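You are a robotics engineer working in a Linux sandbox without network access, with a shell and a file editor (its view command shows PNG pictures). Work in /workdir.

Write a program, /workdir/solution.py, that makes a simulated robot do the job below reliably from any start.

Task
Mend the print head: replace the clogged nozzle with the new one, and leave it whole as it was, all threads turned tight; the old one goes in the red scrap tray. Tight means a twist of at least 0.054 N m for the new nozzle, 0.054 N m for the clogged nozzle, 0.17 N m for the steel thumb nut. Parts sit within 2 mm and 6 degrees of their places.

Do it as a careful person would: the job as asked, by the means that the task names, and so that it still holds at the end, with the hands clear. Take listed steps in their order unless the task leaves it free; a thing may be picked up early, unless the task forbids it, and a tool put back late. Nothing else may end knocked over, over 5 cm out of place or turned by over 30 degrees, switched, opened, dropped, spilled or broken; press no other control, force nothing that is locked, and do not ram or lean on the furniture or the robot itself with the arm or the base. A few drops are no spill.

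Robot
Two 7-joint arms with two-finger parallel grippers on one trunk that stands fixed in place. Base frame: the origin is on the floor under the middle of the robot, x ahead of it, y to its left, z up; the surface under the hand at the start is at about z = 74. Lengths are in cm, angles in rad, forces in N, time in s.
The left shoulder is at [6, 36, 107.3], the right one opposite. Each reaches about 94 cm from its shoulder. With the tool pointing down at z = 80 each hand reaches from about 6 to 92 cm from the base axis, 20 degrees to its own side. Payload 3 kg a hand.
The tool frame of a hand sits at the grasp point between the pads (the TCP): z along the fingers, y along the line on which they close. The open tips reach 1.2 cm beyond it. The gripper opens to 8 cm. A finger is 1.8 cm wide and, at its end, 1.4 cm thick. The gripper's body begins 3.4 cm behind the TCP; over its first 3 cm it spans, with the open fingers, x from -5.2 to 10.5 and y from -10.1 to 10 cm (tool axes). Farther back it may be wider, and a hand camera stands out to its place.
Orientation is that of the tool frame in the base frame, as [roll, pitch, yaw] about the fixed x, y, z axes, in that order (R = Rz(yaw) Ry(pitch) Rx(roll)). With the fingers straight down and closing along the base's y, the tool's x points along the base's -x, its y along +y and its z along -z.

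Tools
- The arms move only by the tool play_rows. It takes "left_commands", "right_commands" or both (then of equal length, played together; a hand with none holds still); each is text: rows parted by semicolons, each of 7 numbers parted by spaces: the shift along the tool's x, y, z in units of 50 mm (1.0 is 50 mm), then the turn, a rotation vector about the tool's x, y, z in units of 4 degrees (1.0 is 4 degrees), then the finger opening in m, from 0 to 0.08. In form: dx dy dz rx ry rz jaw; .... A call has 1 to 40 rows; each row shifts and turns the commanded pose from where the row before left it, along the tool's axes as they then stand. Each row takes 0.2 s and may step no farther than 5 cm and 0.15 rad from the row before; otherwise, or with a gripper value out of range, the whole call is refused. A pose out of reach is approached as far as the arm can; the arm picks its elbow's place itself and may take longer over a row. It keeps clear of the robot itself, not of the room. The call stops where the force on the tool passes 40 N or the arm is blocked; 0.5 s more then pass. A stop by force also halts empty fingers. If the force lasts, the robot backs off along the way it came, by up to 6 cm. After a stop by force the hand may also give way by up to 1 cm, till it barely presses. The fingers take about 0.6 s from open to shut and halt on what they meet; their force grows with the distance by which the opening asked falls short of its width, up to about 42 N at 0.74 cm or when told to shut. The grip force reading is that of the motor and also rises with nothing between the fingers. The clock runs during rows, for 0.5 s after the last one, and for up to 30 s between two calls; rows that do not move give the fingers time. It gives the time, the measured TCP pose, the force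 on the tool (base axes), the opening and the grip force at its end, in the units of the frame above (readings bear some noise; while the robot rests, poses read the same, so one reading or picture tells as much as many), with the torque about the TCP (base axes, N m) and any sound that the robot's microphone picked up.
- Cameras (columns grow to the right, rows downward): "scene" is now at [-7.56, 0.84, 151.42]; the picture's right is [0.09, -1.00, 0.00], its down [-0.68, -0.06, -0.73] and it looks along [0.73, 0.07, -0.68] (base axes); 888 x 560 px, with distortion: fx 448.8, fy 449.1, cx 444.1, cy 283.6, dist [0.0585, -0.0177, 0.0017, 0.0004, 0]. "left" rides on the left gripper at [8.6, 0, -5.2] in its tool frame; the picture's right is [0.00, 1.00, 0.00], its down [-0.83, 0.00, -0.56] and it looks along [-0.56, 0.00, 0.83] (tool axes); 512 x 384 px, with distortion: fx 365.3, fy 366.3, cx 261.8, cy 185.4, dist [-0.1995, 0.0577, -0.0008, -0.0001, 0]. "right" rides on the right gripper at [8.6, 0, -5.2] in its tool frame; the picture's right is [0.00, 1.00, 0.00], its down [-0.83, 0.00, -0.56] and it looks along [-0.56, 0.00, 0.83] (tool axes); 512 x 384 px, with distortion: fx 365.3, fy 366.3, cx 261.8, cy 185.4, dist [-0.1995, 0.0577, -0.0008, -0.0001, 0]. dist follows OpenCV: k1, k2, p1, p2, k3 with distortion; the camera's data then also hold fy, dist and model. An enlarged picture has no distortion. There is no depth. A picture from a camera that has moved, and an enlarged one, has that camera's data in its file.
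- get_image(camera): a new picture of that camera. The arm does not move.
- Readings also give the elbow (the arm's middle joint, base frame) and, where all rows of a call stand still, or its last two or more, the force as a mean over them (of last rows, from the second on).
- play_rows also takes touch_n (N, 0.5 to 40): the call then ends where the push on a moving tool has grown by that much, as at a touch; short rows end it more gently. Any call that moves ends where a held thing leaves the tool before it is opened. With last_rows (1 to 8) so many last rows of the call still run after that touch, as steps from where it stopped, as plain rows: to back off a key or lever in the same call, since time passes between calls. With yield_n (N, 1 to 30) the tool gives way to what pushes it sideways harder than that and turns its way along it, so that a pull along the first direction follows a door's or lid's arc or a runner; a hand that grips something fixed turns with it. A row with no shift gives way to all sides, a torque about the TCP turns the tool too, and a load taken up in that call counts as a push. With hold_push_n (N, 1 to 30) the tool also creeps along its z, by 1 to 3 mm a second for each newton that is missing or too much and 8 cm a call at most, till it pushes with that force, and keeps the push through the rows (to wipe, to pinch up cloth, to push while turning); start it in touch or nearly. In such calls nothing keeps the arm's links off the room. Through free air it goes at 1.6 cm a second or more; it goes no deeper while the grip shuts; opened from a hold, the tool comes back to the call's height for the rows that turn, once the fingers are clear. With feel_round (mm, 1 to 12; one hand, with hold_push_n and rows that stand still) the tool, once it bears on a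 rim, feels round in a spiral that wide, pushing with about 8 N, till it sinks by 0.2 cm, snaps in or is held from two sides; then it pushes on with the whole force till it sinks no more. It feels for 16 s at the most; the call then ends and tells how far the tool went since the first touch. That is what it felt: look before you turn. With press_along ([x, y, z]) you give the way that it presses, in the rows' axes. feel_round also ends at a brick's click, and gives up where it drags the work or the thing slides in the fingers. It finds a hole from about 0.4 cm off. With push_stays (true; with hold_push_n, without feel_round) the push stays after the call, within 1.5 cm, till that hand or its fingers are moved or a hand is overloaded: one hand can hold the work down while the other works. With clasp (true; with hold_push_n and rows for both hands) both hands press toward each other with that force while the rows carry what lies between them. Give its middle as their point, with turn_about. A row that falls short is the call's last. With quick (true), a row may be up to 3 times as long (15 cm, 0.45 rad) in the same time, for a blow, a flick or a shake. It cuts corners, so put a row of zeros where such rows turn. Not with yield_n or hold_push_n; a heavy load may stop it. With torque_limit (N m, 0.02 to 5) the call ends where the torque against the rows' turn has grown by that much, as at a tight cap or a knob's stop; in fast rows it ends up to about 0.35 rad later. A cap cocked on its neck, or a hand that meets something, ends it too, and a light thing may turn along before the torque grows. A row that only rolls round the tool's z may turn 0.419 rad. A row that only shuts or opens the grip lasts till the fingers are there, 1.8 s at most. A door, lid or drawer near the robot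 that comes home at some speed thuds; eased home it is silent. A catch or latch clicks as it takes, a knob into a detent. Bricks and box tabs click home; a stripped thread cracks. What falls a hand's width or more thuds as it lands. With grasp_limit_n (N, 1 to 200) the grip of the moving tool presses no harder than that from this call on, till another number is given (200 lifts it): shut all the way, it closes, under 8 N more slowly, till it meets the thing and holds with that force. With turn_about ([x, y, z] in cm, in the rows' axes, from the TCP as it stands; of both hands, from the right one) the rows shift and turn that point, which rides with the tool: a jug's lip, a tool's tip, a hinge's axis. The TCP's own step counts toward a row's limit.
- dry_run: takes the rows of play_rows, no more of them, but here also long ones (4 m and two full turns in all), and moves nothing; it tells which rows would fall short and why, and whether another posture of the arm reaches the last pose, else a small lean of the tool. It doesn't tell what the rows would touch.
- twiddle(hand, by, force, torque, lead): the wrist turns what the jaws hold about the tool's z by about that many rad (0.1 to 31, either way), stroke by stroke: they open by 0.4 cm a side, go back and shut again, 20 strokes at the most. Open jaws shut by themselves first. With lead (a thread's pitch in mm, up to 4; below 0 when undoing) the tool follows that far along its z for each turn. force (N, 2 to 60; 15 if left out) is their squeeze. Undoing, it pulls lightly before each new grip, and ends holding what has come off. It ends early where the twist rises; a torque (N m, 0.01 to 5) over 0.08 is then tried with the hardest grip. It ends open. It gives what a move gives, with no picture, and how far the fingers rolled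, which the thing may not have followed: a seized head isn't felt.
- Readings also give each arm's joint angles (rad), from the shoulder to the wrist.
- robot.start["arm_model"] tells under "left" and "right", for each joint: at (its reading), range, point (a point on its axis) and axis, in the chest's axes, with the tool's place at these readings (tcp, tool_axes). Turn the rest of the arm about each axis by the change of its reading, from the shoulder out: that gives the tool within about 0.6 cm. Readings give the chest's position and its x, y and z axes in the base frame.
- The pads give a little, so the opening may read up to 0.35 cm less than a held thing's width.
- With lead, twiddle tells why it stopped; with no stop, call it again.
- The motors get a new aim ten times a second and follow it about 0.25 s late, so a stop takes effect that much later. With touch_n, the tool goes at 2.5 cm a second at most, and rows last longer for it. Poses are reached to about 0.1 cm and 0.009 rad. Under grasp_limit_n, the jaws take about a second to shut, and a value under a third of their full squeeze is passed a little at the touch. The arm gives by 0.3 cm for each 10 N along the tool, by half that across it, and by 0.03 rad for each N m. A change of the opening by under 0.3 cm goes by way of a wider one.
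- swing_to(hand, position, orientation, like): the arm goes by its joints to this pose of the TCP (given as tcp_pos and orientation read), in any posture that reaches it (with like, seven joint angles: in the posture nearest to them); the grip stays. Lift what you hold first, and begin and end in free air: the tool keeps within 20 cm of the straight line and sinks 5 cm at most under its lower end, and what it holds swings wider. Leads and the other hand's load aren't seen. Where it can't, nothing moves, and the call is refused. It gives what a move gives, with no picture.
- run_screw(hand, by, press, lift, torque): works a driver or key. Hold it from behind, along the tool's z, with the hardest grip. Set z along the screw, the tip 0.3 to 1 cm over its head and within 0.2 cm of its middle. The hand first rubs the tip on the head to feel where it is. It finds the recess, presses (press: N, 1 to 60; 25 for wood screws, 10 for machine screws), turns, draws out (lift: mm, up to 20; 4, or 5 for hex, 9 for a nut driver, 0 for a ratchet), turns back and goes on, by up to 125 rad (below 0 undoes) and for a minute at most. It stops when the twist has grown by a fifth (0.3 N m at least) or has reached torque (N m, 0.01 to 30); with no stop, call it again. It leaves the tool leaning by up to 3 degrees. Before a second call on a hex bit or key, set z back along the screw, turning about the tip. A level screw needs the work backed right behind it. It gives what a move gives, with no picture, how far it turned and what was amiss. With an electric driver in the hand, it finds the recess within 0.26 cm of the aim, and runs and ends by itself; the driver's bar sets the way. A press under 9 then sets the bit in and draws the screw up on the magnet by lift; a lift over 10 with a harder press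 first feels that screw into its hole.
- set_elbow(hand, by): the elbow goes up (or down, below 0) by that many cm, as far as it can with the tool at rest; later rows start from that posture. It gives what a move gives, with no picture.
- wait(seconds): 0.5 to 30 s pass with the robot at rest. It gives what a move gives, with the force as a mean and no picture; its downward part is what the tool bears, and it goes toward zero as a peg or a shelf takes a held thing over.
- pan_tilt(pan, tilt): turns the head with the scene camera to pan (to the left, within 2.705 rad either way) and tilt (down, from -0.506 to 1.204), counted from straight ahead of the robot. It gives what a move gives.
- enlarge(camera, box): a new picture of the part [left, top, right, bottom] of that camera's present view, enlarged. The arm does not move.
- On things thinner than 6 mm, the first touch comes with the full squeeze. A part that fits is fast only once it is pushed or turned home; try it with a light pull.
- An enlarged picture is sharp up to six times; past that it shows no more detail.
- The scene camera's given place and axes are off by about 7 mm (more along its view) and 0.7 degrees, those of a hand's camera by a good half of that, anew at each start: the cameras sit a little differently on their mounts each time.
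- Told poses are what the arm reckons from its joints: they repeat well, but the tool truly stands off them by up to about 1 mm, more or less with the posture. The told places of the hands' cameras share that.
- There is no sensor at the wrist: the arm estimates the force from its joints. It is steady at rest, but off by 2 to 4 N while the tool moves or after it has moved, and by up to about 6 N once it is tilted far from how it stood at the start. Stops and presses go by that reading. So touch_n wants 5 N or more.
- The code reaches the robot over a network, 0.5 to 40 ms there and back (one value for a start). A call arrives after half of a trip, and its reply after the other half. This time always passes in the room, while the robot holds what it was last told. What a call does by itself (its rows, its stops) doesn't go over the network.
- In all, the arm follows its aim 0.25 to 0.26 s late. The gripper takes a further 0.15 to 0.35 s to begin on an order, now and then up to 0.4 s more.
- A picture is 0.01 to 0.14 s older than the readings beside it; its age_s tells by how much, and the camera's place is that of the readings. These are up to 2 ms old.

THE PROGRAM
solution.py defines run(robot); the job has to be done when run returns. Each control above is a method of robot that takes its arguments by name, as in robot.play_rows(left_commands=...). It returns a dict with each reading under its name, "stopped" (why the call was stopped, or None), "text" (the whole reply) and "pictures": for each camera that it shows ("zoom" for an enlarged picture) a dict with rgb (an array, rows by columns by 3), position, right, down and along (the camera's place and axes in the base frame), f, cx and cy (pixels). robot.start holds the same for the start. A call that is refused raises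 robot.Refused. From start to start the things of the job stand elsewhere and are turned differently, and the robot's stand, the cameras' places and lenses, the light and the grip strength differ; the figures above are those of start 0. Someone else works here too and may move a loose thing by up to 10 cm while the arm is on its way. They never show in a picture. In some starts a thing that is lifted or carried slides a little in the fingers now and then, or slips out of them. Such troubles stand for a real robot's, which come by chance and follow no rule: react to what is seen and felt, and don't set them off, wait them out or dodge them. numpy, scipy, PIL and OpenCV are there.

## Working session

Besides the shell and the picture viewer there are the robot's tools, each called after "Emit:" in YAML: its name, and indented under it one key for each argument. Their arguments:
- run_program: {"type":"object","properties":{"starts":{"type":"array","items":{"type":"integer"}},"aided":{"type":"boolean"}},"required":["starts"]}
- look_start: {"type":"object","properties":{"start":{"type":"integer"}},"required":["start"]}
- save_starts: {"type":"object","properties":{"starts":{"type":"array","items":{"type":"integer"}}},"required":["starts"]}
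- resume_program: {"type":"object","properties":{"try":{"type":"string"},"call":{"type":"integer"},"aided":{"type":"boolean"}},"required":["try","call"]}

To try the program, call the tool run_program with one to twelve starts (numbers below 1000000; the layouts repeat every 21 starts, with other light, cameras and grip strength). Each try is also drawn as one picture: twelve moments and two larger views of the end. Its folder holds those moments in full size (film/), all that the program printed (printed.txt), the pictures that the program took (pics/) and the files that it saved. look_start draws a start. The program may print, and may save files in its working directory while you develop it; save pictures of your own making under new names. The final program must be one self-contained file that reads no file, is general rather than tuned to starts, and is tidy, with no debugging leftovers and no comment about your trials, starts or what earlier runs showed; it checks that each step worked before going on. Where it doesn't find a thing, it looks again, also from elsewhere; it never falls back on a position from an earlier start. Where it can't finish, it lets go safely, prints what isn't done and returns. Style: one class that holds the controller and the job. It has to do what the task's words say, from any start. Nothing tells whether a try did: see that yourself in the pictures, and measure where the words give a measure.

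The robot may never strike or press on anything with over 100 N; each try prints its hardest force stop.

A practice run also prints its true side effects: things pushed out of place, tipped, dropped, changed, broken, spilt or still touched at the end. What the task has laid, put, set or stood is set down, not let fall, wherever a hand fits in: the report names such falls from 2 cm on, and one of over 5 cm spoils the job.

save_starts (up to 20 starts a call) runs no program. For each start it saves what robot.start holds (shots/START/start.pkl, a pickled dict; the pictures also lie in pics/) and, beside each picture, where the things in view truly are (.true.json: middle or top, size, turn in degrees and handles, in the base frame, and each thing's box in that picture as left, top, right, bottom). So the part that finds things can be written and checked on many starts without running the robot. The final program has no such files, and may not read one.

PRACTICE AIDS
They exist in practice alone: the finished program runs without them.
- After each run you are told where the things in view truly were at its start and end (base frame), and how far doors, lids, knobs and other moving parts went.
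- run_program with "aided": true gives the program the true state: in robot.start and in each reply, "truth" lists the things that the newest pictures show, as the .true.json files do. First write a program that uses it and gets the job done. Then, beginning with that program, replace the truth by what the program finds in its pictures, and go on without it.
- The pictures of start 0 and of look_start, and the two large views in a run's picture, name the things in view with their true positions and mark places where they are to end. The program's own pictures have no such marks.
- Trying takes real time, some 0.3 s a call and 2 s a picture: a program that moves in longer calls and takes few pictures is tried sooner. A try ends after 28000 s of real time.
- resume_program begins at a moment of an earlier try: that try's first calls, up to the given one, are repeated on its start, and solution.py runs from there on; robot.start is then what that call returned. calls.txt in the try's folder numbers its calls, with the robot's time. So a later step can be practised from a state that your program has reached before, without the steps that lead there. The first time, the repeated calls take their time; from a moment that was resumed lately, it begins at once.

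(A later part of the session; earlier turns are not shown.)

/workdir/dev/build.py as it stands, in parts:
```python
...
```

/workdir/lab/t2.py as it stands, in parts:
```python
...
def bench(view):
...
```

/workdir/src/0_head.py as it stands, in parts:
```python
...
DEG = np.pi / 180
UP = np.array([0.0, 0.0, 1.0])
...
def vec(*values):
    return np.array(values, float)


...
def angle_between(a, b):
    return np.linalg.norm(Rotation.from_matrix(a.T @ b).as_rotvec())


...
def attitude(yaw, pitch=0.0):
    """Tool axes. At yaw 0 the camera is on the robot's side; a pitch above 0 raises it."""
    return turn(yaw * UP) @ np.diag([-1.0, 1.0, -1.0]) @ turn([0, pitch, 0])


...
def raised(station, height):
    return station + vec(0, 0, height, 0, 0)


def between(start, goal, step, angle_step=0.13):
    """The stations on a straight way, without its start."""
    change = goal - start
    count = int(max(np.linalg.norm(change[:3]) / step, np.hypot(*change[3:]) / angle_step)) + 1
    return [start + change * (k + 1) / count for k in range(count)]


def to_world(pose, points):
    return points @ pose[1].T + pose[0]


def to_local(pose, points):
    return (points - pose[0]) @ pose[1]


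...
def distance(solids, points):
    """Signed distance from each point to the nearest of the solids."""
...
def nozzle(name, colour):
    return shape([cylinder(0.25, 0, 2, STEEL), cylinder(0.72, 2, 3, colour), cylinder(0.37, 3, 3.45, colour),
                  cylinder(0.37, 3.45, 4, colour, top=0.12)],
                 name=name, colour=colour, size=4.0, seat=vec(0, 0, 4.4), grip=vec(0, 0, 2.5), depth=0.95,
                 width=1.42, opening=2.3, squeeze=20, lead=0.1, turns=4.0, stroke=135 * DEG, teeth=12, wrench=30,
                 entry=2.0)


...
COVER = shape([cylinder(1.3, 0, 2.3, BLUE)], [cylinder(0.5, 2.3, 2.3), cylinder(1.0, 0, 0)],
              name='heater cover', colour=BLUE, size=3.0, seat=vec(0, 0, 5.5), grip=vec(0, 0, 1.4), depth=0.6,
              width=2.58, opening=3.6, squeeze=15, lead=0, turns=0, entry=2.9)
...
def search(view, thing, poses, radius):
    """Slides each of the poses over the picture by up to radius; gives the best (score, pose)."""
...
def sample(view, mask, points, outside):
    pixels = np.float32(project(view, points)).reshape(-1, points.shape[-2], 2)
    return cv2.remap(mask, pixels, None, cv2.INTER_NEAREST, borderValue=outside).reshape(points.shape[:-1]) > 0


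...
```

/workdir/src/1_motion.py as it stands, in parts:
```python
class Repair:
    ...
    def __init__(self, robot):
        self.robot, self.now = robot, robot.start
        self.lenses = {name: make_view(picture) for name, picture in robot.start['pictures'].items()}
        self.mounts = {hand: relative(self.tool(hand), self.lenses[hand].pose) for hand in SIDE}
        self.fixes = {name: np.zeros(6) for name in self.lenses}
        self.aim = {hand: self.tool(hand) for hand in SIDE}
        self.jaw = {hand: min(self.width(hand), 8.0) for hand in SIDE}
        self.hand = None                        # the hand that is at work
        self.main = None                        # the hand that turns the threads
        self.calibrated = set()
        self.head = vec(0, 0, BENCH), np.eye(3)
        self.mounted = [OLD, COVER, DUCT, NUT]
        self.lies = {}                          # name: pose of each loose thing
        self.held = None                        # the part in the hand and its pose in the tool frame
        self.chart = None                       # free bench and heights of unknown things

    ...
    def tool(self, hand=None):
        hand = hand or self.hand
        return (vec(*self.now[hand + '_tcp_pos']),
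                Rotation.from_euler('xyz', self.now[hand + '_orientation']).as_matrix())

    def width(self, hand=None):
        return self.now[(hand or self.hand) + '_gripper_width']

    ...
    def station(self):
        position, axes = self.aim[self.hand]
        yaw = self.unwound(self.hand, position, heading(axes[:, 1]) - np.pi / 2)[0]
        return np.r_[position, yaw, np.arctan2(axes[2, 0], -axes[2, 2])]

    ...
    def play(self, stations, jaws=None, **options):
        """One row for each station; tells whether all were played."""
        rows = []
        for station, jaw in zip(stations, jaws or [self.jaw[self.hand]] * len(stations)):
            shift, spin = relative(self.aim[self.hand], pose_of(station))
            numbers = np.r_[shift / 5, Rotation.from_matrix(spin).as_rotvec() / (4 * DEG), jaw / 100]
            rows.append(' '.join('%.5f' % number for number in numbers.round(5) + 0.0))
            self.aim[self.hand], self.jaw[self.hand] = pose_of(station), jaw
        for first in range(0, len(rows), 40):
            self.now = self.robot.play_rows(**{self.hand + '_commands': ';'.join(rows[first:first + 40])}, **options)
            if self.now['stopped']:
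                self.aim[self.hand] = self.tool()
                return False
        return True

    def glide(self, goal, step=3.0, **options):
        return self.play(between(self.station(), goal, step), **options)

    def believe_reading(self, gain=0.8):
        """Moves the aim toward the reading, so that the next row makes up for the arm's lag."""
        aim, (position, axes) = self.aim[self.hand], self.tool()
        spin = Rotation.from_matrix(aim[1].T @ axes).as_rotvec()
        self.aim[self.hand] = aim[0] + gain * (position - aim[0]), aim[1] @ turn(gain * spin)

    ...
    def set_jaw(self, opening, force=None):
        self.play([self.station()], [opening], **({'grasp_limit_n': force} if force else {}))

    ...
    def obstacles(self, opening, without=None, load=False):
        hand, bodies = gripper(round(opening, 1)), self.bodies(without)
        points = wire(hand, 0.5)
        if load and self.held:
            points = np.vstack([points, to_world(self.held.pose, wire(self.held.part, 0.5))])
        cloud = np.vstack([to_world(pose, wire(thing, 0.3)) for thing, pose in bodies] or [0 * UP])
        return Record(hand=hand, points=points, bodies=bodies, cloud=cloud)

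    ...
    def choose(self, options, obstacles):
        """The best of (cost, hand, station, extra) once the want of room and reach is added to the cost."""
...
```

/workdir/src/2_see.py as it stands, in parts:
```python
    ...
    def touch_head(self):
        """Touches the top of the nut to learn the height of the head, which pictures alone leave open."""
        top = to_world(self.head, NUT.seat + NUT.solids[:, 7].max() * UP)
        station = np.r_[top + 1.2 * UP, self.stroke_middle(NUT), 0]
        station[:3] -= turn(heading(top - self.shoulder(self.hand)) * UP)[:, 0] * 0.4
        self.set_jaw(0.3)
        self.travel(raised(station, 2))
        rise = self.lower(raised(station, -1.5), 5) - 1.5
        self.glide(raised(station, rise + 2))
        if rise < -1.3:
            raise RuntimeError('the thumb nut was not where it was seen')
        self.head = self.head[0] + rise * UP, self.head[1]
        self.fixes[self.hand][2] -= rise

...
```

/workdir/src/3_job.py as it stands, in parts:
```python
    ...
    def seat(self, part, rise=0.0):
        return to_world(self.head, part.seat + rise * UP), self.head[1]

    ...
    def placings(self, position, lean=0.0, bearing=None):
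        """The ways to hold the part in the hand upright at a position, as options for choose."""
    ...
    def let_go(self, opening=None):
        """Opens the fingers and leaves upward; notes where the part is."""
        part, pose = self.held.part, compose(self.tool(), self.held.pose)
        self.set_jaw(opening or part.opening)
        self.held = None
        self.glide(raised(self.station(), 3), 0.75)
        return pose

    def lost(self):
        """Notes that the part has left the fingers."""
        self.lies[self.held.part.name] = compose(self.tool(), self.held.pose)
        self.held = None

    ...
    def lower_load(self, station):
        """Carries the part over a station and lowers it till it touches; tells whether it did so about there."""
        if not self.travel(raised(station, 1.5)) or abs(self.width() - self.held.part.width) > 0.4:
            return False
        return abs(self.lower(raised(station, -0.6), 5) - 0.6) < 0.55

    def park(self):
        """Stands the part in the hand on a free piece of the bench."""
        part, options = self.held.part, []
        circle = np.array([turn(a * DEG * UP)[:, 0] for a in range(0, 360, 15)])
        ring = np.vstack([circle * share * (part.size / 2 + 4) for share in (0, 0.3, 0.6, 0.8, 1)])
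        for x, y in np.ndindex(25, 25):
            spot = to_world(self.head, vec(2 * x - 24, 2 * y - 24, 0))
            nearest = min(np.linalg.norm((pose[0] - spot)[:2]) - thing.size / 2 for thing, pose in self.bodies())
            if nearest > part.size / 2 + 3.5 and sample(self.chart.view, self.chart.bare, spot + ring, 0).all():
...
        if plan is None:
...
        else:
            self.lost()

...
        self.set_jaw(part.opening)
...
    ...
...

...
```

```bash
                remote = 0.1 * np.linalg.norm(spot - self.head[0]) + 0.03 * np.linalg.norm(spot)
                options += [(cost + remote, *rest) for cost, *rest in self.placings(spot)]
        plan = self.choose(options, self.obstacles(part.opening))
        if plan is None:
            raise RuntimeError('there is no room to put the %s down' % part.name)
        if self.lower_load(plan.station):
            self.lies[part.name] = self.let_go()
        else:
            self.lost()

    def approach_seat(self, part, station):
        """Brings the open fingers round a mounted part, by way of a look at the head."""
        self.take_over(self.main)
        self.set_jaw(part.opening)
        self.travel(raised(station, 3.5))
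        before = self.head[0]
        self.check_head(self.look(self.hand, self.seat(part)[0], 6))
        station = station + np.r_[self.head[0] - before, 0, 0]
        self.settle(raised(station, 3.5), 0.06)
        if self.lower(station, 7) > 0.15:
            raise RuntimeError('the fingers do not get round the %s' % part.name)
        self.settle(station)
        return station

    def pull_off(self, part):
        plan = self.choose(self.grasps(part, self.seat(part), [self.main], plain=True), self.obstacles(part.opening, part))
        station = self.approach_seat(part, plan.station)
        if not self.close_on(part, self.seat(part)):
            raise RuntimeError('the %s could not be gripped' % part.name)
        self.mounted.remove(part)
        self.glide(raised(station, part.entry + 1.5), 0.3)

    # ------------------------------------------------------------ threads

    def stroke_middle(self, part):
        """The yaw halfway through a stroke: the fingers pass the duct's ring, and the wrist stays in its range."""
        centre = self.seat(part)[0]
        across = [self.unwound(self.main, centre, heading(self.head[1][:, 0]) + a * DEG) for a in (90, -90)]
        return min(across, key=lambda item: item[1])[0]

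    def stroke_start(self, part, sense, rise):
        centre = to_world(self.seat(part, rise), part.grip)
        return np.r_[centre + part.depth * UP, self.stroke_middle(part) - sense * part.stroke / 2, 0]

    def stroke(self, part, sense, rise, press=0.0):
        """Grips the part and turns it one stroke; sense 1 undoes."""
        start = self.stroke_start(part, sense, rise)
        self.believe_reading()
        pressed = raised(start, -press)
        way = [start, start, pressed] + between(pressed, pressed + vec(0, 0, 0, sense * part.stroke, 0), 1, 0.41)
        self.play(way, [part.opening] + [0.0] * (len(way) - 1), grasp_limit_n=part.wrench)
        if abs(self.width() - part.width) > 0.25:
            raise RuntimeError('the fingers lost the %s' % part.name)

    def wind_back(self, part, sense):
        here = self.station()
        way = [here] + between(here, here - vec(0, 0, 0, sense * part.stroke, 0), 1, 0.41)
        self.play([here] + way, [0.0] + [part.opening] * len(way))

    def follows(self):
        """Pulls lightly, and tells whether the part in the fingers comes along."""
        here, low = self.station(), self.tool()[0][2]
        for pull in (0.2, 0.45):
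            self.glide(raised(here, pull), 0.1)
            if self.tool()[0][2] - low < pull - 0.13:
                self.glide(here, 0.15)
                return False
        return True

    def unscrew(self, part):
        thread, step = part.turns * part.lead, part.lead * part.stroke / (2 * np.pi)
        self.approach_seat(part, self.stroke_start(part, 1, 0))
        for count in range(int(2 * thread / step)):
            self.stroke(part, 1, min(count * step, thread))
            if (count + 1.5) * step > thread:
                pose = self.seat(part, thread)
                carried = relative(self.tool(), pose)
                if self.follows():
                    self.mounted.remove(part)
                    self.held = Record(part=part, pose=carried)
                    self.glide(raised(self.station(), part.entry + 1), 0.3)
                    return
            self.wind_back(part, 1)
        raise RuntimeError('the %s does not come off' % part.name)

    def tighten(self, part):
        thread, step = part.turns * part.lead, part.lead * part.stroke / (2 * np.pi)
        self.approach_seat(part, self.stroke_start(part, -1, thread))
        before, still = None, 0
        for count in range(int(2 * thread / step)):
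            self.stroke(part, -1, max(thread - count * step, 0), 0.06 if count < 4 else 0)
            self.wind_back(part, -1)
            if (count + 1) * step >= thread:
                view = self.look(self.hand, to_world(self.seat(part), part.grip), 2.5)
                pose = fit([view], part, self.seat(part), (0.1, 0.1, 0, 0, 0, 0))[1]
                teeth = knurl(view, part, pose)
                still = still + 1 if before is not None and abs(np.angle(teeth / before)) < 1 else 0
                before = teeth
                if still == 2:
                    self.glide(raised(self.station(), 4), 1.0)
                    return
        raise RuntimeError('the %s does not come tight' % part.name)

    # ------------------------------------------------------------ the job

    def set_in(self):
        """Lowers the part in the hand into its seat and lets it go; tells whether it went in."""
        part = self.held.part
        thread = part.turns * part.lead
        bearing = heading(self.head[1][:, 0]) if part is DUCT else None
        plan = self.choose(self.placings(self.seat(part, thread + 0.5)[0], bearing=bearing), self.obstacles(part.opening))
        if plan is None:
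            self.park()
            return False
        over = part.entry + 0.5
        self.travel(raised(plan.station, over - thread))
        for attempt in range(3):
            view = self.look(self.hand, self.seat(part, over)[0], 3.5 + 0.4 * part.size)
            if not self.check_load(view):
                self.lost()
                return False
            self.check_head(view)
            station = min((option[2] for option in self.placings(self.seat(part, thread)[0], bearing=bearing)),
                          key=lambda station: abs(wrap(station[3] - plan.station[3])))
            station[3] = self.unwound(self.hand, station[:3], station[3])[0]
            self.glide(raised(station, over - thread - 0.2), 1.0)
            self.settle(raised(station, over - thread - 0.2), 0.025)
            left = self.lower(raised(station, -0.4), 7 if part is COVER else 5) - 0.4
            if left < (0.9 if part is NEW else 0.15):
                self.let_go()
                self.mounted.append(part)
                return True
            self.glide(raised(station, over - thread + 0.3), 0.5)
        self.park()
        return False

    def scrap(self):
        """Lays the part in the hand in the tray."""
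        for attempt in range(4):
            if TRAY.name not in self.lies:
                self.find(TRAY)
            spot = to_world(self.lies[TRAY.name], 0.45 * UP)
            plan = self.choose([option for lean in (25, -25, 35, -35)
                                for option in self.placings(spot, lean * DEG)], self.obstacles(self.held.part.opening))
            self.travel(raised(plan.station, 7))
            pose = self.close_look(TRAY, self.lies[TRAY.name], 3)[0]
            if pose is None:
                self.find(TRAY)
                continue
            shift, self.lies[TRAY.name] = pose[0] - self.lies[TRAY.name][0], pose
            if self.lower_load(plan.station + np.r_[shift, 0, 0]):
                self.let_go()
                return
        raise RuntimeError('the clogged nozzle is not in the tray')

    def take_off(self, part):
        if part.lead:
            self.unscrew(part)
        else:
            self.pull_off(part)
        if part is OLD:
            self.scrap()
        else:
            self.park()

    def put_on(self, part):
        for attempt in range(8):
            if self.pick_up(part) and self.set_in():
                if part.lead:
                    self.tighten(part)
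                return
        raise RuntimeError('the %s does not go into its seat' % part.name)

    def steps(self):
        return ([('survey the bench', self.survey)]
                + [('take off the ' + part.name, partial(self.take_off, part)) for part in (NUT, DUCT, COVER, OLD)]
                + [('put on the ' + part.name, partial(self.put_on, part)) for part in (NEW, COVER, DUCT, NUT)]
                + [('clear the hands', self.rest)])


def run(robot):
    job = Repair(robot)
    for name, step in job.steps():
        step()
E
sed -i 's/^from functools import lru_cache/from functools import lru_cache, partial/; s/^SIDE = .*/&\nBENCH = 74.0                # rough height of the work surface; a touch refines it\nLIKELY, SURE = 0.25, 0.45   # scores of a search/' 0_head.py
cat > ../dev/hook.py <<'E'


# ================= dev harness =================
import pickle as _pk, time as _t, traceback as _tb, base64 as _b64, zlib as _z, sys as _sys
np.set_printoptions(precision=2, suppress=True, linewidth=200)
_log = open('log.txt', 'w')
def L(*a):
    print(*a, file=_log); _log.flush()
class Proxy:
    def __init__(s, robot, n0=0):
        s.__dict__.update(r=robot, n=n0, truth={}, t=0, job=None)
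    def __getattr__(s, name):
        f = getattr(s.r, name)
        if name in ('start', 'Refused'): return f
        def g(**kw):
            o = f(**kw); s.n += 1; s.t = o.get('time', s.t)
            if 'truth' in o and o.get('pictures'):
                s.truth = {}
                for t in o['truth']:
                    if 'centre' in t or 'top' in t: s.truth[t['name']] = t
            if name == 'play_rows':
                h = 'left' if 'left_commands' in kw else 'right'
                odd = {k: v for k, v in o.items() if k in ('heard',) or 'reach' in k}
                if o['stopped'] or odd or VERBOSE:
                    L('   #%d t%.0f' % (s.n, s.t), _sys._getframe(2).f_code.co_name, _sys._getframe(3).f_code.co_name, o[h+'_tcp_pos'], 'F', o[h+'_wrist_force'], 'w', o[h+'_gripper_width'], (o['stopped'] or '')[:80], str(odd)[:160] if odd else '')
            return o
        return g
_TN = {'thumb nut': 'steel thumb nut', 'heater cover': 'silicone heater cover', 'scrap tray': 'red scrap tray'}
def _tru(job, thing):
    t = job.robot.truth.get(_TN.get(thing.name, thing.name))
    return t and (t.get('centre', t.get('top')), t.get('yaw'), t.get('tilt'))
def _est(thing, pose):
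    c = to_world(pose, vec(0.45, -0.8, 1) if thing is DUCT else thing.solids[:, 7].max() / 2 * UP)
    return '%s yaw %.0f tilt %.1f' % (c, heading(pose[1][:, 0]) / DEG - 90, np.arccos(np.clip(pose[1][2, 2], -1, 1)) / DEG)
_search, _fit, _knurl = search, fit, knurl
_J = []
def search(view, thing, poses, radius):
    r = _search(view, thing, poses, radius); who = _sys._getframe(1).f_code.co_name
    if who != 'scan': L('      search', who, thing.name, '%.2f' % r[0])
    return r
def fit(views, thing, pose, *a, **k):
    r = _fit(views, thing, pose, *a, **k); job = _J[0]; who = _sys._getframe(1).f_code.co_name
    L('      fit', who, thing.name, 'v%s' % getattr(views[-1], 'id', '?'), '%.2f' % r[0], 'moved', to_world(r[1], thing.grip) - to_world(pose, thing.grip),
      _est(thing, r[1]), 'TRUE', _tru(job, thing))
    _pk.dump((thing, pose, r[1], a, k, views[-1].pose, views[-1].blockers), open('fit_%s_%s.pkl' % (getattr(views[-1], 'id', 'x'), thing.name.split()[0]), 'wb'))
    return r
def knurl(view, part, pose):
    r = _knurl(view, part, pose); L('      knurl %.3f %.0f' % (abs(r), np.angle(r) / DEG)); return r
class Dev(Repair):
    def look(s, camera, point=None, half=0.0):
        v = Repair.look(s, camera, point, half); v.id = s.robot.n
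        _pk.dump(dict(jpg=cv2.imencode('.png', v.rgb[..., ::-1])[1], told=v.told, tool=v.tool, f=v.f, centre=v.centre, fix=s.fixes[camera].copy(), camera=camera,
                      blockers=v.blockers, truth=s.robot.truth, head=s.head, mounted=[p.name for p in s.mounted], lies=dict(s.lies), held=s.held,
                      who=_sys._getframe(1).f_code.co_name, now={k: x for k, x in s.now.items() if k not in ('pictures', 'truth', 'text')}), open('view_%d.pkl' % v.id, 'wb'))
        return v
    def scan(s, view, thing, *a, **k):
        r = Repair.scan(s, view, thing, *a, **k)
        L('      scan', thing.name, 'v%s' % view.id, len(r), ['%.2f %s' % (sc, _est(thing, p)) for sc, p in r[:3]], 'TRUE', _tru(s, thing)); return r
    def choose(s, options, obstacles):
        t = _t.time(); r = Repair.choose(s, options, obstacles)
        L('    choose', _sys._getframe(1).f_code.co_name, len(options), r and '%s %s yaw %.0f pitch %.0f cost %.2f room %s spare %.1f' % (r.hand, r.station[:3], r.station[3] / DEG, r.station[4] / DEG, r.cost, np.array(s.room(r.station, obstacles)), s.spare_reach(r.hand, r.station)), '%.1fs' % (_t.time() - t)); return r
def _trace(name):
    def f(s, *a, **k):
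        L('  >', name, '#%d t%.0f' % (s.robot.n, s.robot.t), *[x.name for x in a if hasattr(x, 'name')])
        r = getattr(Repair, name)(s, *a, **k)
        if name == 'calibrate' or name == 'touch_head': L('    fix', s.fixes[s.hand][:3], s.fixes[s.hand][3:] / DEG, 'head', s.head[0], '%.2f' % (heading(s.head[1][:, 0]) / DEG))
        if isinstance(r, (bool, np.bool_, float)): L('  <', name, r)
        return r
    setattr(Dev, name, f)
for _n in 'calibrate touch_head find pick_up park set_in scrap unscrew tighten pull_off lost follows lower let_go close_on'.split():
    if hasattr(Repair, _n): _trace(_n)
def _state(job):
    d = {k: v for k, v in vars(job).items() if k != 'robot'}
    d['mounted'] = [p.name for p in job.mounted]; d['now'] = None
    return d
def run(robot):
    px = Proxy(robot, RESUME[2] if RESUME else 0); t0 = _t.time()
    if RESUME:
        job = Dev.__new__(Dev); vars(job).update(_pk.loads(_z.decompress(_b64.b64decode(RESUME[0])))); job.robot = px; job.now = robot.start
        job.mounted = [THINGS[n] for n in job.mounted]
    else: job = Dev(px)
    _J[:] = [job]
    for i, (name, step) in enumerate(job.steps()):
        if RESUME and i < RESUME[1]: continue
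        if i >= UNTIL: break
        L('==', i, name, '#%d t%.0f real %.0f' % (px.n, px.t, _t.time() - t0))
        _pk.dump((px.n, _state(job)), open('state_%d.pkl' % i, 'wb'))
        try: step()
        except Exception as e:
            L(_tb.format_exc()); print('FAILED', name, '#%d' % px.n, repr(e)[:150]); return
    if EXTRA: EXTRA(job)
    print('done #%d t%.0f real %.0f' % (px.n, px.t, _t.time() - t0))
E
cat > ../dev/build.py <<'E'
"""build.py [final] | [until=N] [verbose] [resume=runs/xxx:step] [extra=file]"""
import sys,glob,pickle,zlib,base64
a=dict(x.split('=') if '=' in x else (x,1) for x in sys.argv[1:])
src=''.join(open(f).read() for f in sorted(glob.glob('/workdir/src/[0-9]_*.py')))
if 'final' not in a:
    res=None
    if 'resume' in a:
        d,i=a['resume'].split(':'); n,st=pickle.load(open(f'/workdir/{d}/state_{i}.pkl','rb'))
        for v in list(st['lenses'].values())+([st['chart'].view] if st['chart'] else []):
            for k in('masks','hsv','tone'): vars(v).pop(k,None)
            v.rgb=v.rgb*0
        res=(base64.b64encode(zlib.compress(pickle.dumps(st))).decode(),int(i),n); print('resume at call',n)
    src+=f"\nRESUME={res!r}\nUNTIL={a.get('until',99)}\nVERBOSE={'verbose' in a}\nEXTRA=None\n"+open('/workdir/dev/hook.py').read()
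    if 'extra' in a: src+=open(a['extra']).read()
open('/workdir/solution.py','w').write(src); compile(src,'s','exec')
E
cd .. && python3 dev/build.py verbose && python3 -m pyflakes solution.py 2>/dev/null | head; python3 -c "exec(open('solution.py').read().replace(\"open('log.txt'\",\"open('/tmp/log.txt'\"))"; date
```

```text
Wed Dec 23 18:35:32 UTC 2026
```

Emit:
run_program:
  starts: [0]
  aided: true

```text
start 0: the program ran to its end; ended at 224 s after 96 calls; force stops 0; side effects: head duct is still touched; picture: runs/019_start0/film.png
truly, at the start (base frame, cm): cooling duct middle [76.4, 0.2, 81.2], turned -90.0 degrees; new nozzle middle [66.3, -16.8, 76.0], turned -162.0 degrees; silicone heater cover middle [76.0, 1.0, 80.7], turned -90.0 degrees; steel thumb nut middle [76.0, -4.0, 81.5], turned -90.0 degrees; clogged nozzle middle [76.0, 1.0, 80.4], turned -90.0 degrees; red scrap tray top [77.0, 16.5, 74.4], turned -90.0 degrees; printed plant pot middle [65.0, -29.0, 76.4], turned -90.0 degrees; printed impeller middle [65.0, -38.0, 75.3], turned -70.0 degrees; shipping label middle [84.2, -34.3, 81.5], turned -45.0 degrees; red scrap tray middle [77.0, 16.5, 75.2], turned -90.0 degrees; label feeder middle [86.1, -32.4, 77.7], turned -45.0 degrees
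truly, at the end (base frame, cm): cooling duct middle [76.5, 0.2, 84.8], turned -90.0 degrees; new nozzle middle [66.3, -16.8, 76.0], turned -162.0 degrees; silicone heater cover middle [76.0, 1.0, 80.7], turned -90.0 degrees; steel thumb nut middle [64.0, 0.9, 74.9], turned -28.0 degrees; clogged nozzle middle [76.0, 1.0, 80.4], turned -90.0 degrees; red scrap tray top [77.0, 16.5, 74.4], turned -90.0 degrees; red scrap tray middle [77.0, 16.5, 75.2], turned -90.0 degrees; leaflet middle [101.9, 1.0, 87.3], turned -88.0 degrees; label feeder middle [86.1, -32.4, 77.7], turned -45.0 degrees
FAILED take off the cooling duct #96 RuntimeError('there is no room to put the cooling duct down')
```

```bash
cd /workdir && cut -c1-230 runs/019_start0/log.txt | awk '!/stroke|wind_back/ || NR%6==0' | head -120
```

```text
== 0 survey the bench #0 t0 real 0
   #1 t3 travel rest [38.14, 40.0, 110.32] F [1.3, -0.9, -2.4] w 8.0  
   #2 t5 travel rest [37.96, -39.94, 110.22] F [-0.4, 1.0, 0.2] w 8.0  
      scan print head v3 12 ['0.44 [73.61  2.14 78.25] yaw -90 tilt 0.0', '0.30 [97.87  4.81 78.25] yaw -110 tilt 0.0', '0.16 [ 95.   -10.13  78.25] yaw -90 tilt 0.0'] TRUE None
      search find_head print head 0.45
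      fit find_head print head v4 0.72 moved [-0.02 -0.12  0.  ] [73.59  2.03 78.25] yaw -90 tilt 0.0 TRUE None
      scan scrap tray v4 26 ['0.56 [73.72 17.18 75.25] yaw -90 tilt 0.0', '0.31 [44.54 15.65 75.25] yaw 20 tilt 0.0', '0.26 [43.48 27.55 75.25] yaw 20 tilt 0.0'] TRUE ([77.0, 16.5, 74.4], -90.0, None)
      scan scrap tray v5 2 ['0.58 [74.   17.21 75.25] yaw -90 tilt 0.0', '0.05 [81.53  2.53 75.25] yaw -30 tilt 0.0'] TRUE ([77.0, 16.5, 74.4], -90.0, None)
      scan new nozzle v4 16 ['0.26 [ 64.31 -15.61  76.  ] yaw -90 tilt 0.0', '0.18 [ 62.07 -18.64  76.  ] yaw -90 tilt 0.0', '0.18 [ 62.05 -18.6   76.  ] yaw -90 tilt 0.0'] TRUE ([66.3, -16.8, 76.0], -162.0, 0)
      scan new nozzle v6 14 ['0.41 [ 64.2  -15.63  76.  ] yaw -90 tilt 0.0', '0.15 [ 55.29 -18.8   76.  ] yaw -90 tilt 0.0', '0.15 [ 55.3  -18.83  76.  ] yaw -90 tilt 0.0'] TRUE ([66.3, -16.8, 76.0], -162.0, 0)
      scan new nozzle v7 11 ['0.39 [ 64.21 -15.64  76.  ] yaw -90 tilt 0.0', '0.15 [ 55.08 -18.8   76.  ] yaw -90 tilt 0.0', '0.14 [ 62.01 -18.57  76.  ] yaw -90 tilt 0.0'] TRUE ([66.3, -16.8, 76.0], -162.0, 0)
      scan new nozzle v8 9 ['0.42 [ 64.21 -15.64  76.  ] yaw -90 tilt 0.0', '0.14 [ 63.34 -18.71  76.  ] yaw -90 tilt 0.0', '0.14 [ 54.99 -18.79  76.  ] yaw -90 tilt 0.0'] TRUE ([66.3, -16.8, 76.0], -162.0, 0)
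      scan new nozzle v9 12 ['0.40 [ 64.2  -15.64  76.  ] yaw -90 tilt 0.0', '0.14 [ 55.32 -18.79  76.  ] yaw -90 tilt 0.0', '0.14 [ 63.37 -18.5   76.  ] yaw -90 tilt 0.0'] TRUE ([66.3, -16.8, 76.0], -162.0, 0)
      scan new nozzle v10 13 ['0.40 [ 64.21 -15.64  76.  ] yaw -90 tilt 0.0', '0.14 [ 63.38 -18.71  76.  ] yaw -90 tilt 0.0', '0.14 [ 62.01 -18.6   76.  ] yaw -90 tilt 0.0'] TRUE ([66.3, -16.8, 76.0], -162.0, 0)
  > calibrate #10 t5
   #11 t52 set_jaw calibrate [37.96, -39.94, 110.25] F [-1.2, -0.5, 0.0] w 4.0  
   #12 t56 travel calibrate [71.11, -1.47, 91.06] F [-0.8, 0.7, -0.9] w 4.0  
   #13 t57 glide settle [70.89, -1.25, 90.92] F [-0.6, -1.5, 1.0] w 4.0  
   #14 t58 glide settle [70.89, -1.4, 90.98] F [-1.1, -0.1, -1.5] w 4.0  
      search calibrate print head 0.42
      fit calibrate print head v15 0.74 moved [-0.33  0.11  0.03] [76.02  1.27 78.28] yaw -89 tilt 0.8 TRUE None
   #16 t61 travel calibrate [76.02, -0.64, 87.53] F [-1.5, -0.3, -0.4] w 4.0  
      search calibrate print head 0.49
      fit calibrate print head v17 0.76 moved [-0.07 -0.11  0.1 ] [75.94  1.26 78.35] yaw -89 tilt 0.8 TRUE None
   #18 t67 travel calibrate [76.03, -0.68, 87.48] F [-0.6, 0.3, 1.0] w 4.0  
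      search calibrate print head 0.35
      fit calibrate print head v19 0.74 moved [0.11 0.02 0.02] [75.92  1.26 78.27] yaw -90 tilt 0.6 TRUE None
   #20 t71 travel calibrate [75.98, -0.71, 87.48] F [-0.2, -0.4, -0.2] w 4.0  
      search calibrate print head 0.42
      fit calibrate print head v21 0.69 moved [ 0.26 -0.06  0.12] [76.07  1.23 78.38] yaw -90 tilt 1.5 TRUE None
    fix [-0.02 -0.07  0.02] [-0.25  0.22  0.04] head [75.95  1.2  74.  ] 0.23
  > touch_head #21 t71
   #22 t76 set_jaw touch_head [75.98, -0.71, 87.52] F [-0.3, 0.6, 0.7] w 0.19  
   #23 t79 travel touch_head [75.51, -3.96, 85.68] F [-1.5, -0.2, 0.3] w 0.19  
  > lower #23 t79
   #24 t81 glide lower [75.54, -3.98, 83.74] F [0.3, 0.5, 0.5] w 0.19 stopped in row 6 (right hand): the force on the tool changed by as much as was a 
   #25 t82 glide lower [75.55, -3.99, 83.74] F [-0.4, 0.0, -0.9] w 0.19 stopped in row 2 (right hand): the force on the tool changed by as much as was a 
  < lower 1.539999999999992
   #26 t83 glide touch_head [75.61, -3.97, 85.76] F [0.2, -0.2, -0.2] w 0.19  
    fix [-0.02 -0.07 -0.02] [-0.25  0.22  0.04] head [75.95  1.2  74.04] 0.23
== 1 take off the thumb nut #26 t83 real 100
  > unscrew #26 t83 thumb nut
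   #27 t84 set_jaw approach_seat [75.62, -3.97, 85.75] F [-0.3, 0.3, -0.3] w 3.1  
   #28 t86 travel approach_seat [76.01, -3.81, 86.08] F [-1.6, -0.6, 0.1] w 3.1  
      fit check_head print head v29 0.74 moved [0.04 0.02 0.  ] [75.99  1.22 78.29] yaw -90 tilt 0.0 TRUE None
  > lower #29 t86
   #30 t88 glide lower [76.01, -3.76, 82.45] F [1.0, 0.1, -1.3] w 3.1  
  < lower -0.08999999999997499
   #31 t89 glide settle [76.01, -3.74, 82.58] F [0.0, -0.2, -0.4] w 3.1  
   #32 t90 glide settle [76.03, -3.76, 82.58] F [-0.8, 0.1, 0.5] w 3.1  
   #33 t90 glide settle [76.0, -3.77, 82.46] F [-0.8, 0.2, 0.3] w 3.1  
   #36 t98 stroke unscrew [75.85, -3.8, 82.63] F [-6.0, -2.4, 2.1] w 2.3  
   #42 t112 stroke unscrew [75.86, -3.81, 82.66] F [-4.6, -4.4, 3.0] w 2.3  
   #48 t127 stroke unscrew [75.84, -3.8, 82.77] F [-9.4, -3.7, 4.3] w 2.29  
   #54 t142 stroke unscrew [75.88, -3.84, 82.71] F [-4.5, -3.0, 2.0] w 2.27  
   #60 t157 stroke unscrew [75.91, -3.86, 82.88] F [-2.5, -4.5, 1.7] w 2.26  
   #66 t172 stroke unscrew [75.87, -3.81, 82.94] F [-5.6, -4.8, 2.2] w 2.26  
   #72 t186 stroke unscrew [75.89, -3.85, 82.92] F [-4.3, -2.2, -1.0] w 2.27  
  > follows #76 t196
   #77 t197 glide follows [75.92, -3.8, 83.09] F [-3.0, -1.7, -0.8] w 2.27  
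   #78 t198 glide follows [76.02, -3.79, 83.41] F [-0.7, 0.0, -0.4] w 2.27  
  < follows True
   #79 t200 glide unscrew [76.01, -3.77, 85.54] F [-1.1, -0.2, -0.7] w 2.27  
  > park #79 t200
    choose park 1692 right [63.89  1.15 75.85] yaw 140 pitch 0 cost 4.14 room [2.3  0.61 3.  ] spare 11.0 0.0s
   #80 t203 travel lower_load [63.83, 1.14, 77.35] F [-1.1, 0.2, 0.7] w 2.27  
  > lower #80 t203
   #81 t205 glide lower [63.86, 1.13, 75.88] F [-1.3, -0.5, 0.2] w 2.27 stopped in row 5 (right hand): the force on the tool changed by as much as was a 
   #82 t206 glide lower [63.88, 1.13, 75.88] F [0.0, 0.4, 1.4] w 2.27 stopped in row 3 (right hand): the force on the tool changed by as much as was a 
  < lower 0.6301415392555327
  > let_go #82 t206
   #83 t207 set_jaw let_go [63.85, 1.11, 75.88] F [-1.4, 0.8, 0.0] w 3.07  
   #84 t209 glide let_go [63.85, 1.05, 78.87] F [-1.0, 0.2, 0.2] w 3.07  
== 2 take off the cooling duct #84 t209 real 218
  > pull_off #84 t209 cooling duct
    choose pull_off 2 right [76.44  1.23 82.24] yaw 90 pitch 0 cost 0.20 room [1.5 7.  3. ] spare 0.9 0.0s
   #85 t210 set_jaw approach_seat [63.85, 1.06, 78.89] F [-0.3, -0.1, 0.5] w 6.48  
   #86 t213 travel approach_seat [76.37, 1.15, 85.68] F [-0.3, 0.5, 0.1] w 6.48  
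      fit check_head print head v87 0.78 moved [-0.01  0.02  0.  ] [75.98  1.25 78.24] yaw -90 tilt 0.0 TRUE None
   #88 t214 glide settle [76.5, 1.22, 85.75] F [-1.0, -0.8, 1.3] w 6.48  
   #89 t215 glide settle [76.4, 1.28, 85.74] F [0.0, -0.4, 0.6] w 6.48  
  > lower #89 t215
   #90 t217 glide lower [76.41, 1.28, 82.17] F [0.2, 0.3, 0.7] w 6.48  
  < lower -0.06999999999999318
   #91 t218 glide settle [76.45, 1.28, 82.32] F [-0.1, 0.5, 0.7] w 6.48  
   #92 t218 glide settle [76.46, 1.24, 82.19] F [-0.5, 0.7, -0.2] w 6.48  
   #93 t219 glide settle [76.39, 1.15, 82.27] F [0.3, 0.4, 0.6] w 6.48  
  > close_on #93 t219 cooling duct
   #94 t221 set_jaw close_on [76.44, 1.23, 82.26] F [-1.1, -1.1, 1.2] w 5.02  
      fit note_load cooling duct v95 0.89 moved [ 0.04 -0.02  0.  ] [76.48  0.43 81.24] yaw -90 tilt 0.2 TRUE ([76.5, 0.2, 81.2], -90.0, 0)
  < close_on True
   #96 t224 glide pull_off [76.43, 1.21, 85.89] F [-0.6, -1.3, -0.9] w 5.02  
  > park #96 t224
    choose park 0 None 0.0s
Traceback (most recent call last):
  File "solution.py", line 1283, in run
    try: step()
         ~~~~^^
  File "solution.py", line 1170, in take_off
    self.park()
    ~~~~~~~~~^^
  File "solution.py", line 1260, in f
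    r = getattr(Repair, name)(s, *a, **k)
  File "solution.py", line 1011, in park
    raise RuntimeError('there is no room to put the %s down' % part.name)
RuntimeError: there is no room to put the cooling duct down
```

```bash
cd /workdir && ls -l --time-style=full-iso runs/018_start*/{s0,f2}.png | awk '{print $7,$9}' | sort | cut -c1-8,19-; sed -n '/#34 /,/#45 /p' runs/019_start0/log.txt | cut -c1-120; grep -n "" runs/019_start0/calls.txt | sed -n '34,40p' | cut -c1-200; nproc
```

```text
18:07:32 runs/018_start19/s0.png
18:07:38 runs/018_start17/s0.png
18:07:39 runs/018_start7/s0.png
18:08:03 runs/018_start19/f2.png
18:08:05 runs/018_start7/f2.png
18:08:06 runs/018_start17/f2.png
18:08:06 runs/018_start10/s0.png
18:08:10 runs/018_start5/s0.png
18:08:15 runs/018_start12/s0.png
18:08:38 runs/018_start10/f2.png
18:09:09 runs/018_start5/f2.png
18:09:09 runs/018_start12/f2.png
18:09:16 runs/018_start1/s0.png
18:09:20 runs/018_start14/s0.png
18:09:37 runs/018_start0/s0.png
18:09:38 runs/018_start2/s0.png
18:10:04 runs/018_start1/f2.png
18:10:05 runs/018_start14/f2.png
18:10:22 runs/018_start0/f2.png
18:10:25 runs/018_start2/f2.png
   #34 t93 stroke unscrew [75.82, -3.8, 82.58] F [-9.2, -4.2, 1.9] w 2.26  
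   #35 t95 wind_back unscrew [76.05, -3.82, 82.59] F [-1.0, -0.7, 0.3] w 3.06  
   #36 t98 stroke unscrew [75.85, -3.8, 82.63] F [-6.0, -2.4, 2.1] w 2.3  
   #37 t100 wind_back unscrew [76.0, -3.79, 82.53] F [-0.1, 0.9, 0.0] w 3.1  
   #38 t103 stroke unscrew [75.86, -3.84, 82.63] F [-3.7, -4.4, 3.6] w 2.26  
   #39 t105 wind_back unscrew [76.03, -3.76, 82.58] F [-1.1, -0.4, -0.5] w 3.06  
   #40 t108 stroke unscrew [75.86, -3.81, 82.64] F [-4.7, -2.1, 0.7] w 2.27  
   #41 t110 wind_back unscrew [76.02, -3.79, 82.63] F [-1.0, -0.5, 1.1] w 3.07  
   #42 t112 stroke unscrew [75.86, -3.81, 82.66] F [-4.6, -4.4, 3.0] w 2.3  
   #43 t115 wind_back unscrew [75.97, -3.72, 82.67] F [-1.6, -0.6, -0.2] w 3.1  
   #44 t117 stroke unscrew [75.86, -3.82, 82.64] F [-5.0, -2.2, 0.3] w 2.27  
   #45 t120 wind_back unscrew [76.04, -3.83, 82.61] F [-0.6, 0.5, 1.5] w 3.07  
34:34 93.0 s play_rows
35:35 95.3 s play_rows
36:36 97.8 s play_rows
37:37 100.5 s play_rows
38:38 103.1 s play_rows
39:39 105.4 s play_rows
40:40 107.7 s play_rows
2
```

```bash
cd /workdir && cat > dev/ed.py <<'E'
import re
class F:
    def __init__(s,n): s.n='/workdir/src/'+n; s.t=open(s.n).read()
    def rep(s,a,b,count=1):
        assert a in s.t,('missing',a[:70]); assert count!=1 or s.t.count(a)==1,('many',a[:70]); s.t=s.t.replace(a,b); return s
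    def fn(s,name,new):
        """replace a whole def"""
        m=re.search(r'^( *)def %s\('%name,s.t,re.M); assert m,name
        ind=m.group(1); e=re.search(r'\n\n+(?= {0,%d}\S)'%len(ind),s.t[m.end():])
        end=m.end()+e.start() if e else len(s.t.rstrip('\n'))
        s.t=s.t[:m.start()]+new.strip('\n')+s.t[end:]; return s
    def save(s): open(s.n,'w').write(s.t)
E
cd dev && python3 - <<'E'
from ed import F
f=F('1_motion.py')
f.fn('settle','''
    def settle(self, goal, within=0.06):
        for _ in range(2):
            position, axes = self.tool()
            if np.linalg.norm(position - goal[:3]) < within and angle_between(axes, attitude(*goal[3:])) < within / 6:
                break
            self.believe_reading()
            self.glide(goal)
''')
f.fn('lower','''
    def lower(self, goal, touch, beyond=0.0):
        """Goes down to the goal and a little beyond, or till a touch; gives the height above the goal."""
        for _ in range(3):
            before = self.tool()[0][2]
            arrived = self.glide(raised(goal, -beyond), 0.25 if beyond else 0.5, touch_n=touch)
            left = self.tool()[0][2] - goal[2]
            if arrived or left < 0.15 or before - self.tool()[0][2] < 0.1:
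                break
        return left
''')
f.save()
f=F('2_see.py')
f.rep("self.lower(raised(station, -1.5), 5) - 1.5","self.lower(station, 5, 1.5)").save()
f=F('3_job.py')
f.rep("abs(self.lower(raised(station, -0.6), 5) - 0.6) < 0.55","abs(self.lower(station, 5, 0.7)) < 0.6")
f.rep("self.lower(raised(station, -0.4), 7 if part is COVER else 5) - 0.4","self.lower(station, 7 if part is COVER else 5, 0.4)")
f.rep("self.settle(raised(station, over - thread - 0.2), 0.025)","self.settle(raised(station, over - thread - 0.2), 0.04)")
f.fn('park','''
    def park(self):
        """Stands the part in the hand on a free piece of the bench."""
        part, options = self.held.part, []
        spots = to_world(self.head, np.moveaxis(np.mgrid[-32:32:0.5, -32:32:0.5, 0:1][..., 0], 0, -1))
        bare = np.pad(sample(self.chart.view, self.chart.bare, spots, 0), 1)
        margins = 0.5 * cv2.distanceTransform(np.uint8(bare), cv2.DIST_L2, 5)[1:-1, 1:-1] - part.size / 2
        bodies = self.bodies()
        for spot, margin in zip(spots[::4, ::4].reshape(-1, 3), margins[::4, ::4].ravel()):
            if margin > 0.5:
                gap = min(distance(thing.solids, to_local(pose, spot)) for thing, pose in bodies) - part.size / 2
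                cost = (0.12 * np.linalg.norm(spot - self.head[0]) + 0.03 * np.linalg.norm(spot)
                        + 0.4 * max(0, 5 - margin) + 0.6 * max(0, 6 - gap))
                if gap > 2:
                    options += [(cost + more, *rest) for more, *rest in self.placings(spot - 0.8 * UP * 0)]
        plan = self.choose(options, self.obstacles(part.opening, load=False))
        if plan is None:
            raise RuntimeError('there is no room to put the %s down' % part.name)
        if self.lower_load(plan.station):
            self.lies[part.name] = self.let_go()
        else:
            self.lost()
''').rep("spot - 0.8 * UP * 0","spot").rep("part.opening, load=False","part.opening")
f.fn('stroke_start','''
    def stroke_start(self, part, sense, rise):
        centre = to_world(self.seat(part, rise), part.grip) + self.felt
        return np.r_[centre + part.depth * UP, self.stroke_middle(part) - sense * part.stroke / 2, 0]
''')
f.fn('stroke','''
    def stroke(self, part, sense, rise, press=0.0):
        """Grips the part and turns it one stroke; sense 1 undoes. How it drags the hand tells where its axis is."""
        start = self.stroke_start(part, sense, rise)
        self.believe_reading()
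        pressed = [raised(start, -press)] if press else []
        end = raised(start, -press) + vec(0, 0, 0, sense * part.stroke, 0)
        way = [start, start] + pressed + between(raised(start, -press), end, 1, 0.41)
        self.play(way, [part.opening] + [0.0] * (len(way) - 1), grasp_limit_n=part.wrench)
        if abs(self.width() - part.width) > 0.25:
            raise RuntimeError('the fingers lost the %s' % part.name)
        drag = np.eye(3) - np.outer(attitude(end[3])[:, 0], attitude(start[3])[:, 0])
        self.felt += 0.4 * np.clip(np.linalg.solve(drag, self.tool()[0] - end[:3]), -0.1, 0.1) * [1, 1, 0]
''')
f.fn('wind_back','''
    def wind_back(self, part, sense):
        here = self.station()
        self.play([here] + between(here, here - vec(0, 0, 0, sense * part.stroke, 0), 1, 0.41), part.opening)
''')
f.rep("        self.approach_seat(part, self.stroke_start(part, 1, 0))","        self.felt = np.zeros(3)\n        self.approach_seat(part, self.stroke_start(part, 1, 0))")
f.rep("        self.approach_seat(part, self.stroke_start(part, -1, thread))","        self.felt = np.zeros(3)\n        self.approach_seat(part, self.stroke_start(part, -1, thread))")
f.save()
f=F('1_motion.py')
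f.rep("zip(stations, jaws or [self.jaw[self.hand]] * len(stations))","zip(stations, np.broadcast_to(self.jaw[self.hand] if jaws is None else jaws, len(stations)))")
f.rep("self.play([self.station()], [opening],","self.play([self.station()], opening,")
f.rep("        self.chart = None ","        self.felt = np.zeros(3)                 # how far a thread's axis is felt to be from where it was seen\n        self.chart = None ")
f.save()
F('0_head.py').rep("stroke=135 * DEG","stroke=195 * DEG").save()
E
cd .. && python3 dev/build.py verbose resume=runs/019_start0:2
```

```text
resume at call 84
```

Emit:
resume_program:
  try: "runs/019_start0"
  call: 84
  aided: true

```text
start 0: the program ran to its end; ended at 652 s after 245 calls; force stops 0; side effects: none; picture: runs/020_start0/film.png
truly, at the start (base frame, cm): cooling duct middle [76.4, 0.2, 81.2], turned -90.0 degrees; new nozzle middle [66.3, -16.8, 76.0], turned -162.0 degrees; silicone heater cover middle [76.0, 1.0, 80.7], turned -90.0 degrees; steel thumb nut middle [76.0, -4.0, 81.5], turned -90.0 degrees; clogged nozzle middle [76.0, 1.0, 80.4], turned -90.0 degrees; red scrap tray top [77.0, 16.5, 74.4], turned -90.0 degrees; printed plant pot middle [65.0, -29.0, 76.4], turned -90.0 degrees; printed impeller middle [65.0, -38.0, 75.3], turned -70.0 degrees; shipping label middle [84.2, -34.3, 81.5], turned -45.0 degrees; red scrap tray middle [77.0, 16.5, 75.2], turned -90.0 degrees; label feeder middle [86.1, -32.4, 77.7], turned -45.0 degrees
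truly, at the end (base frame, cm): cooling duct middle [76.5, 0.3, 81.2], turned -90.0 degrees; silicone heater cover middle [76.0, 1.0, 80.7], turned -95.0 degrees; steel thumb nut middle [76.0, -4.0, 81.5], turned -51.0 degrees; clogged nozzle middle [75.4, 16.4, 75.2], turned 89.0 degrees; red scrap tray top [77.0, 16.5, 74.4], turned -90.0 degrees; printed impeller middle [65.0, -38.0, 75.3], turned -70.0 degrees; printed plant pot middle [65.0, -29.0, 76.4], turned -90.0 degrees
truly, parts that move: small shipping carton left bottom flap turns from 90 (shut) to 0 (open) degrees: 0 at the start, 0 to 0 on the way, 0 at the end; small shipping carton left wall turns from 90 (shut) to 0 (open) degrees: 2 at the start, 2 to 2 on the way, 2 at the end; small shipping carton left top flap turns from 90 (shut) to 0 (open) degrees: 0 at the start, 0 to 0 on the way, 0 at the end; small shipping carton front bottom flap turns from 90 (shut) to 0 (open) degrees: 0 at the start, 0 to 0 on the way, 0 at the end
done #329 t652 real 449
```

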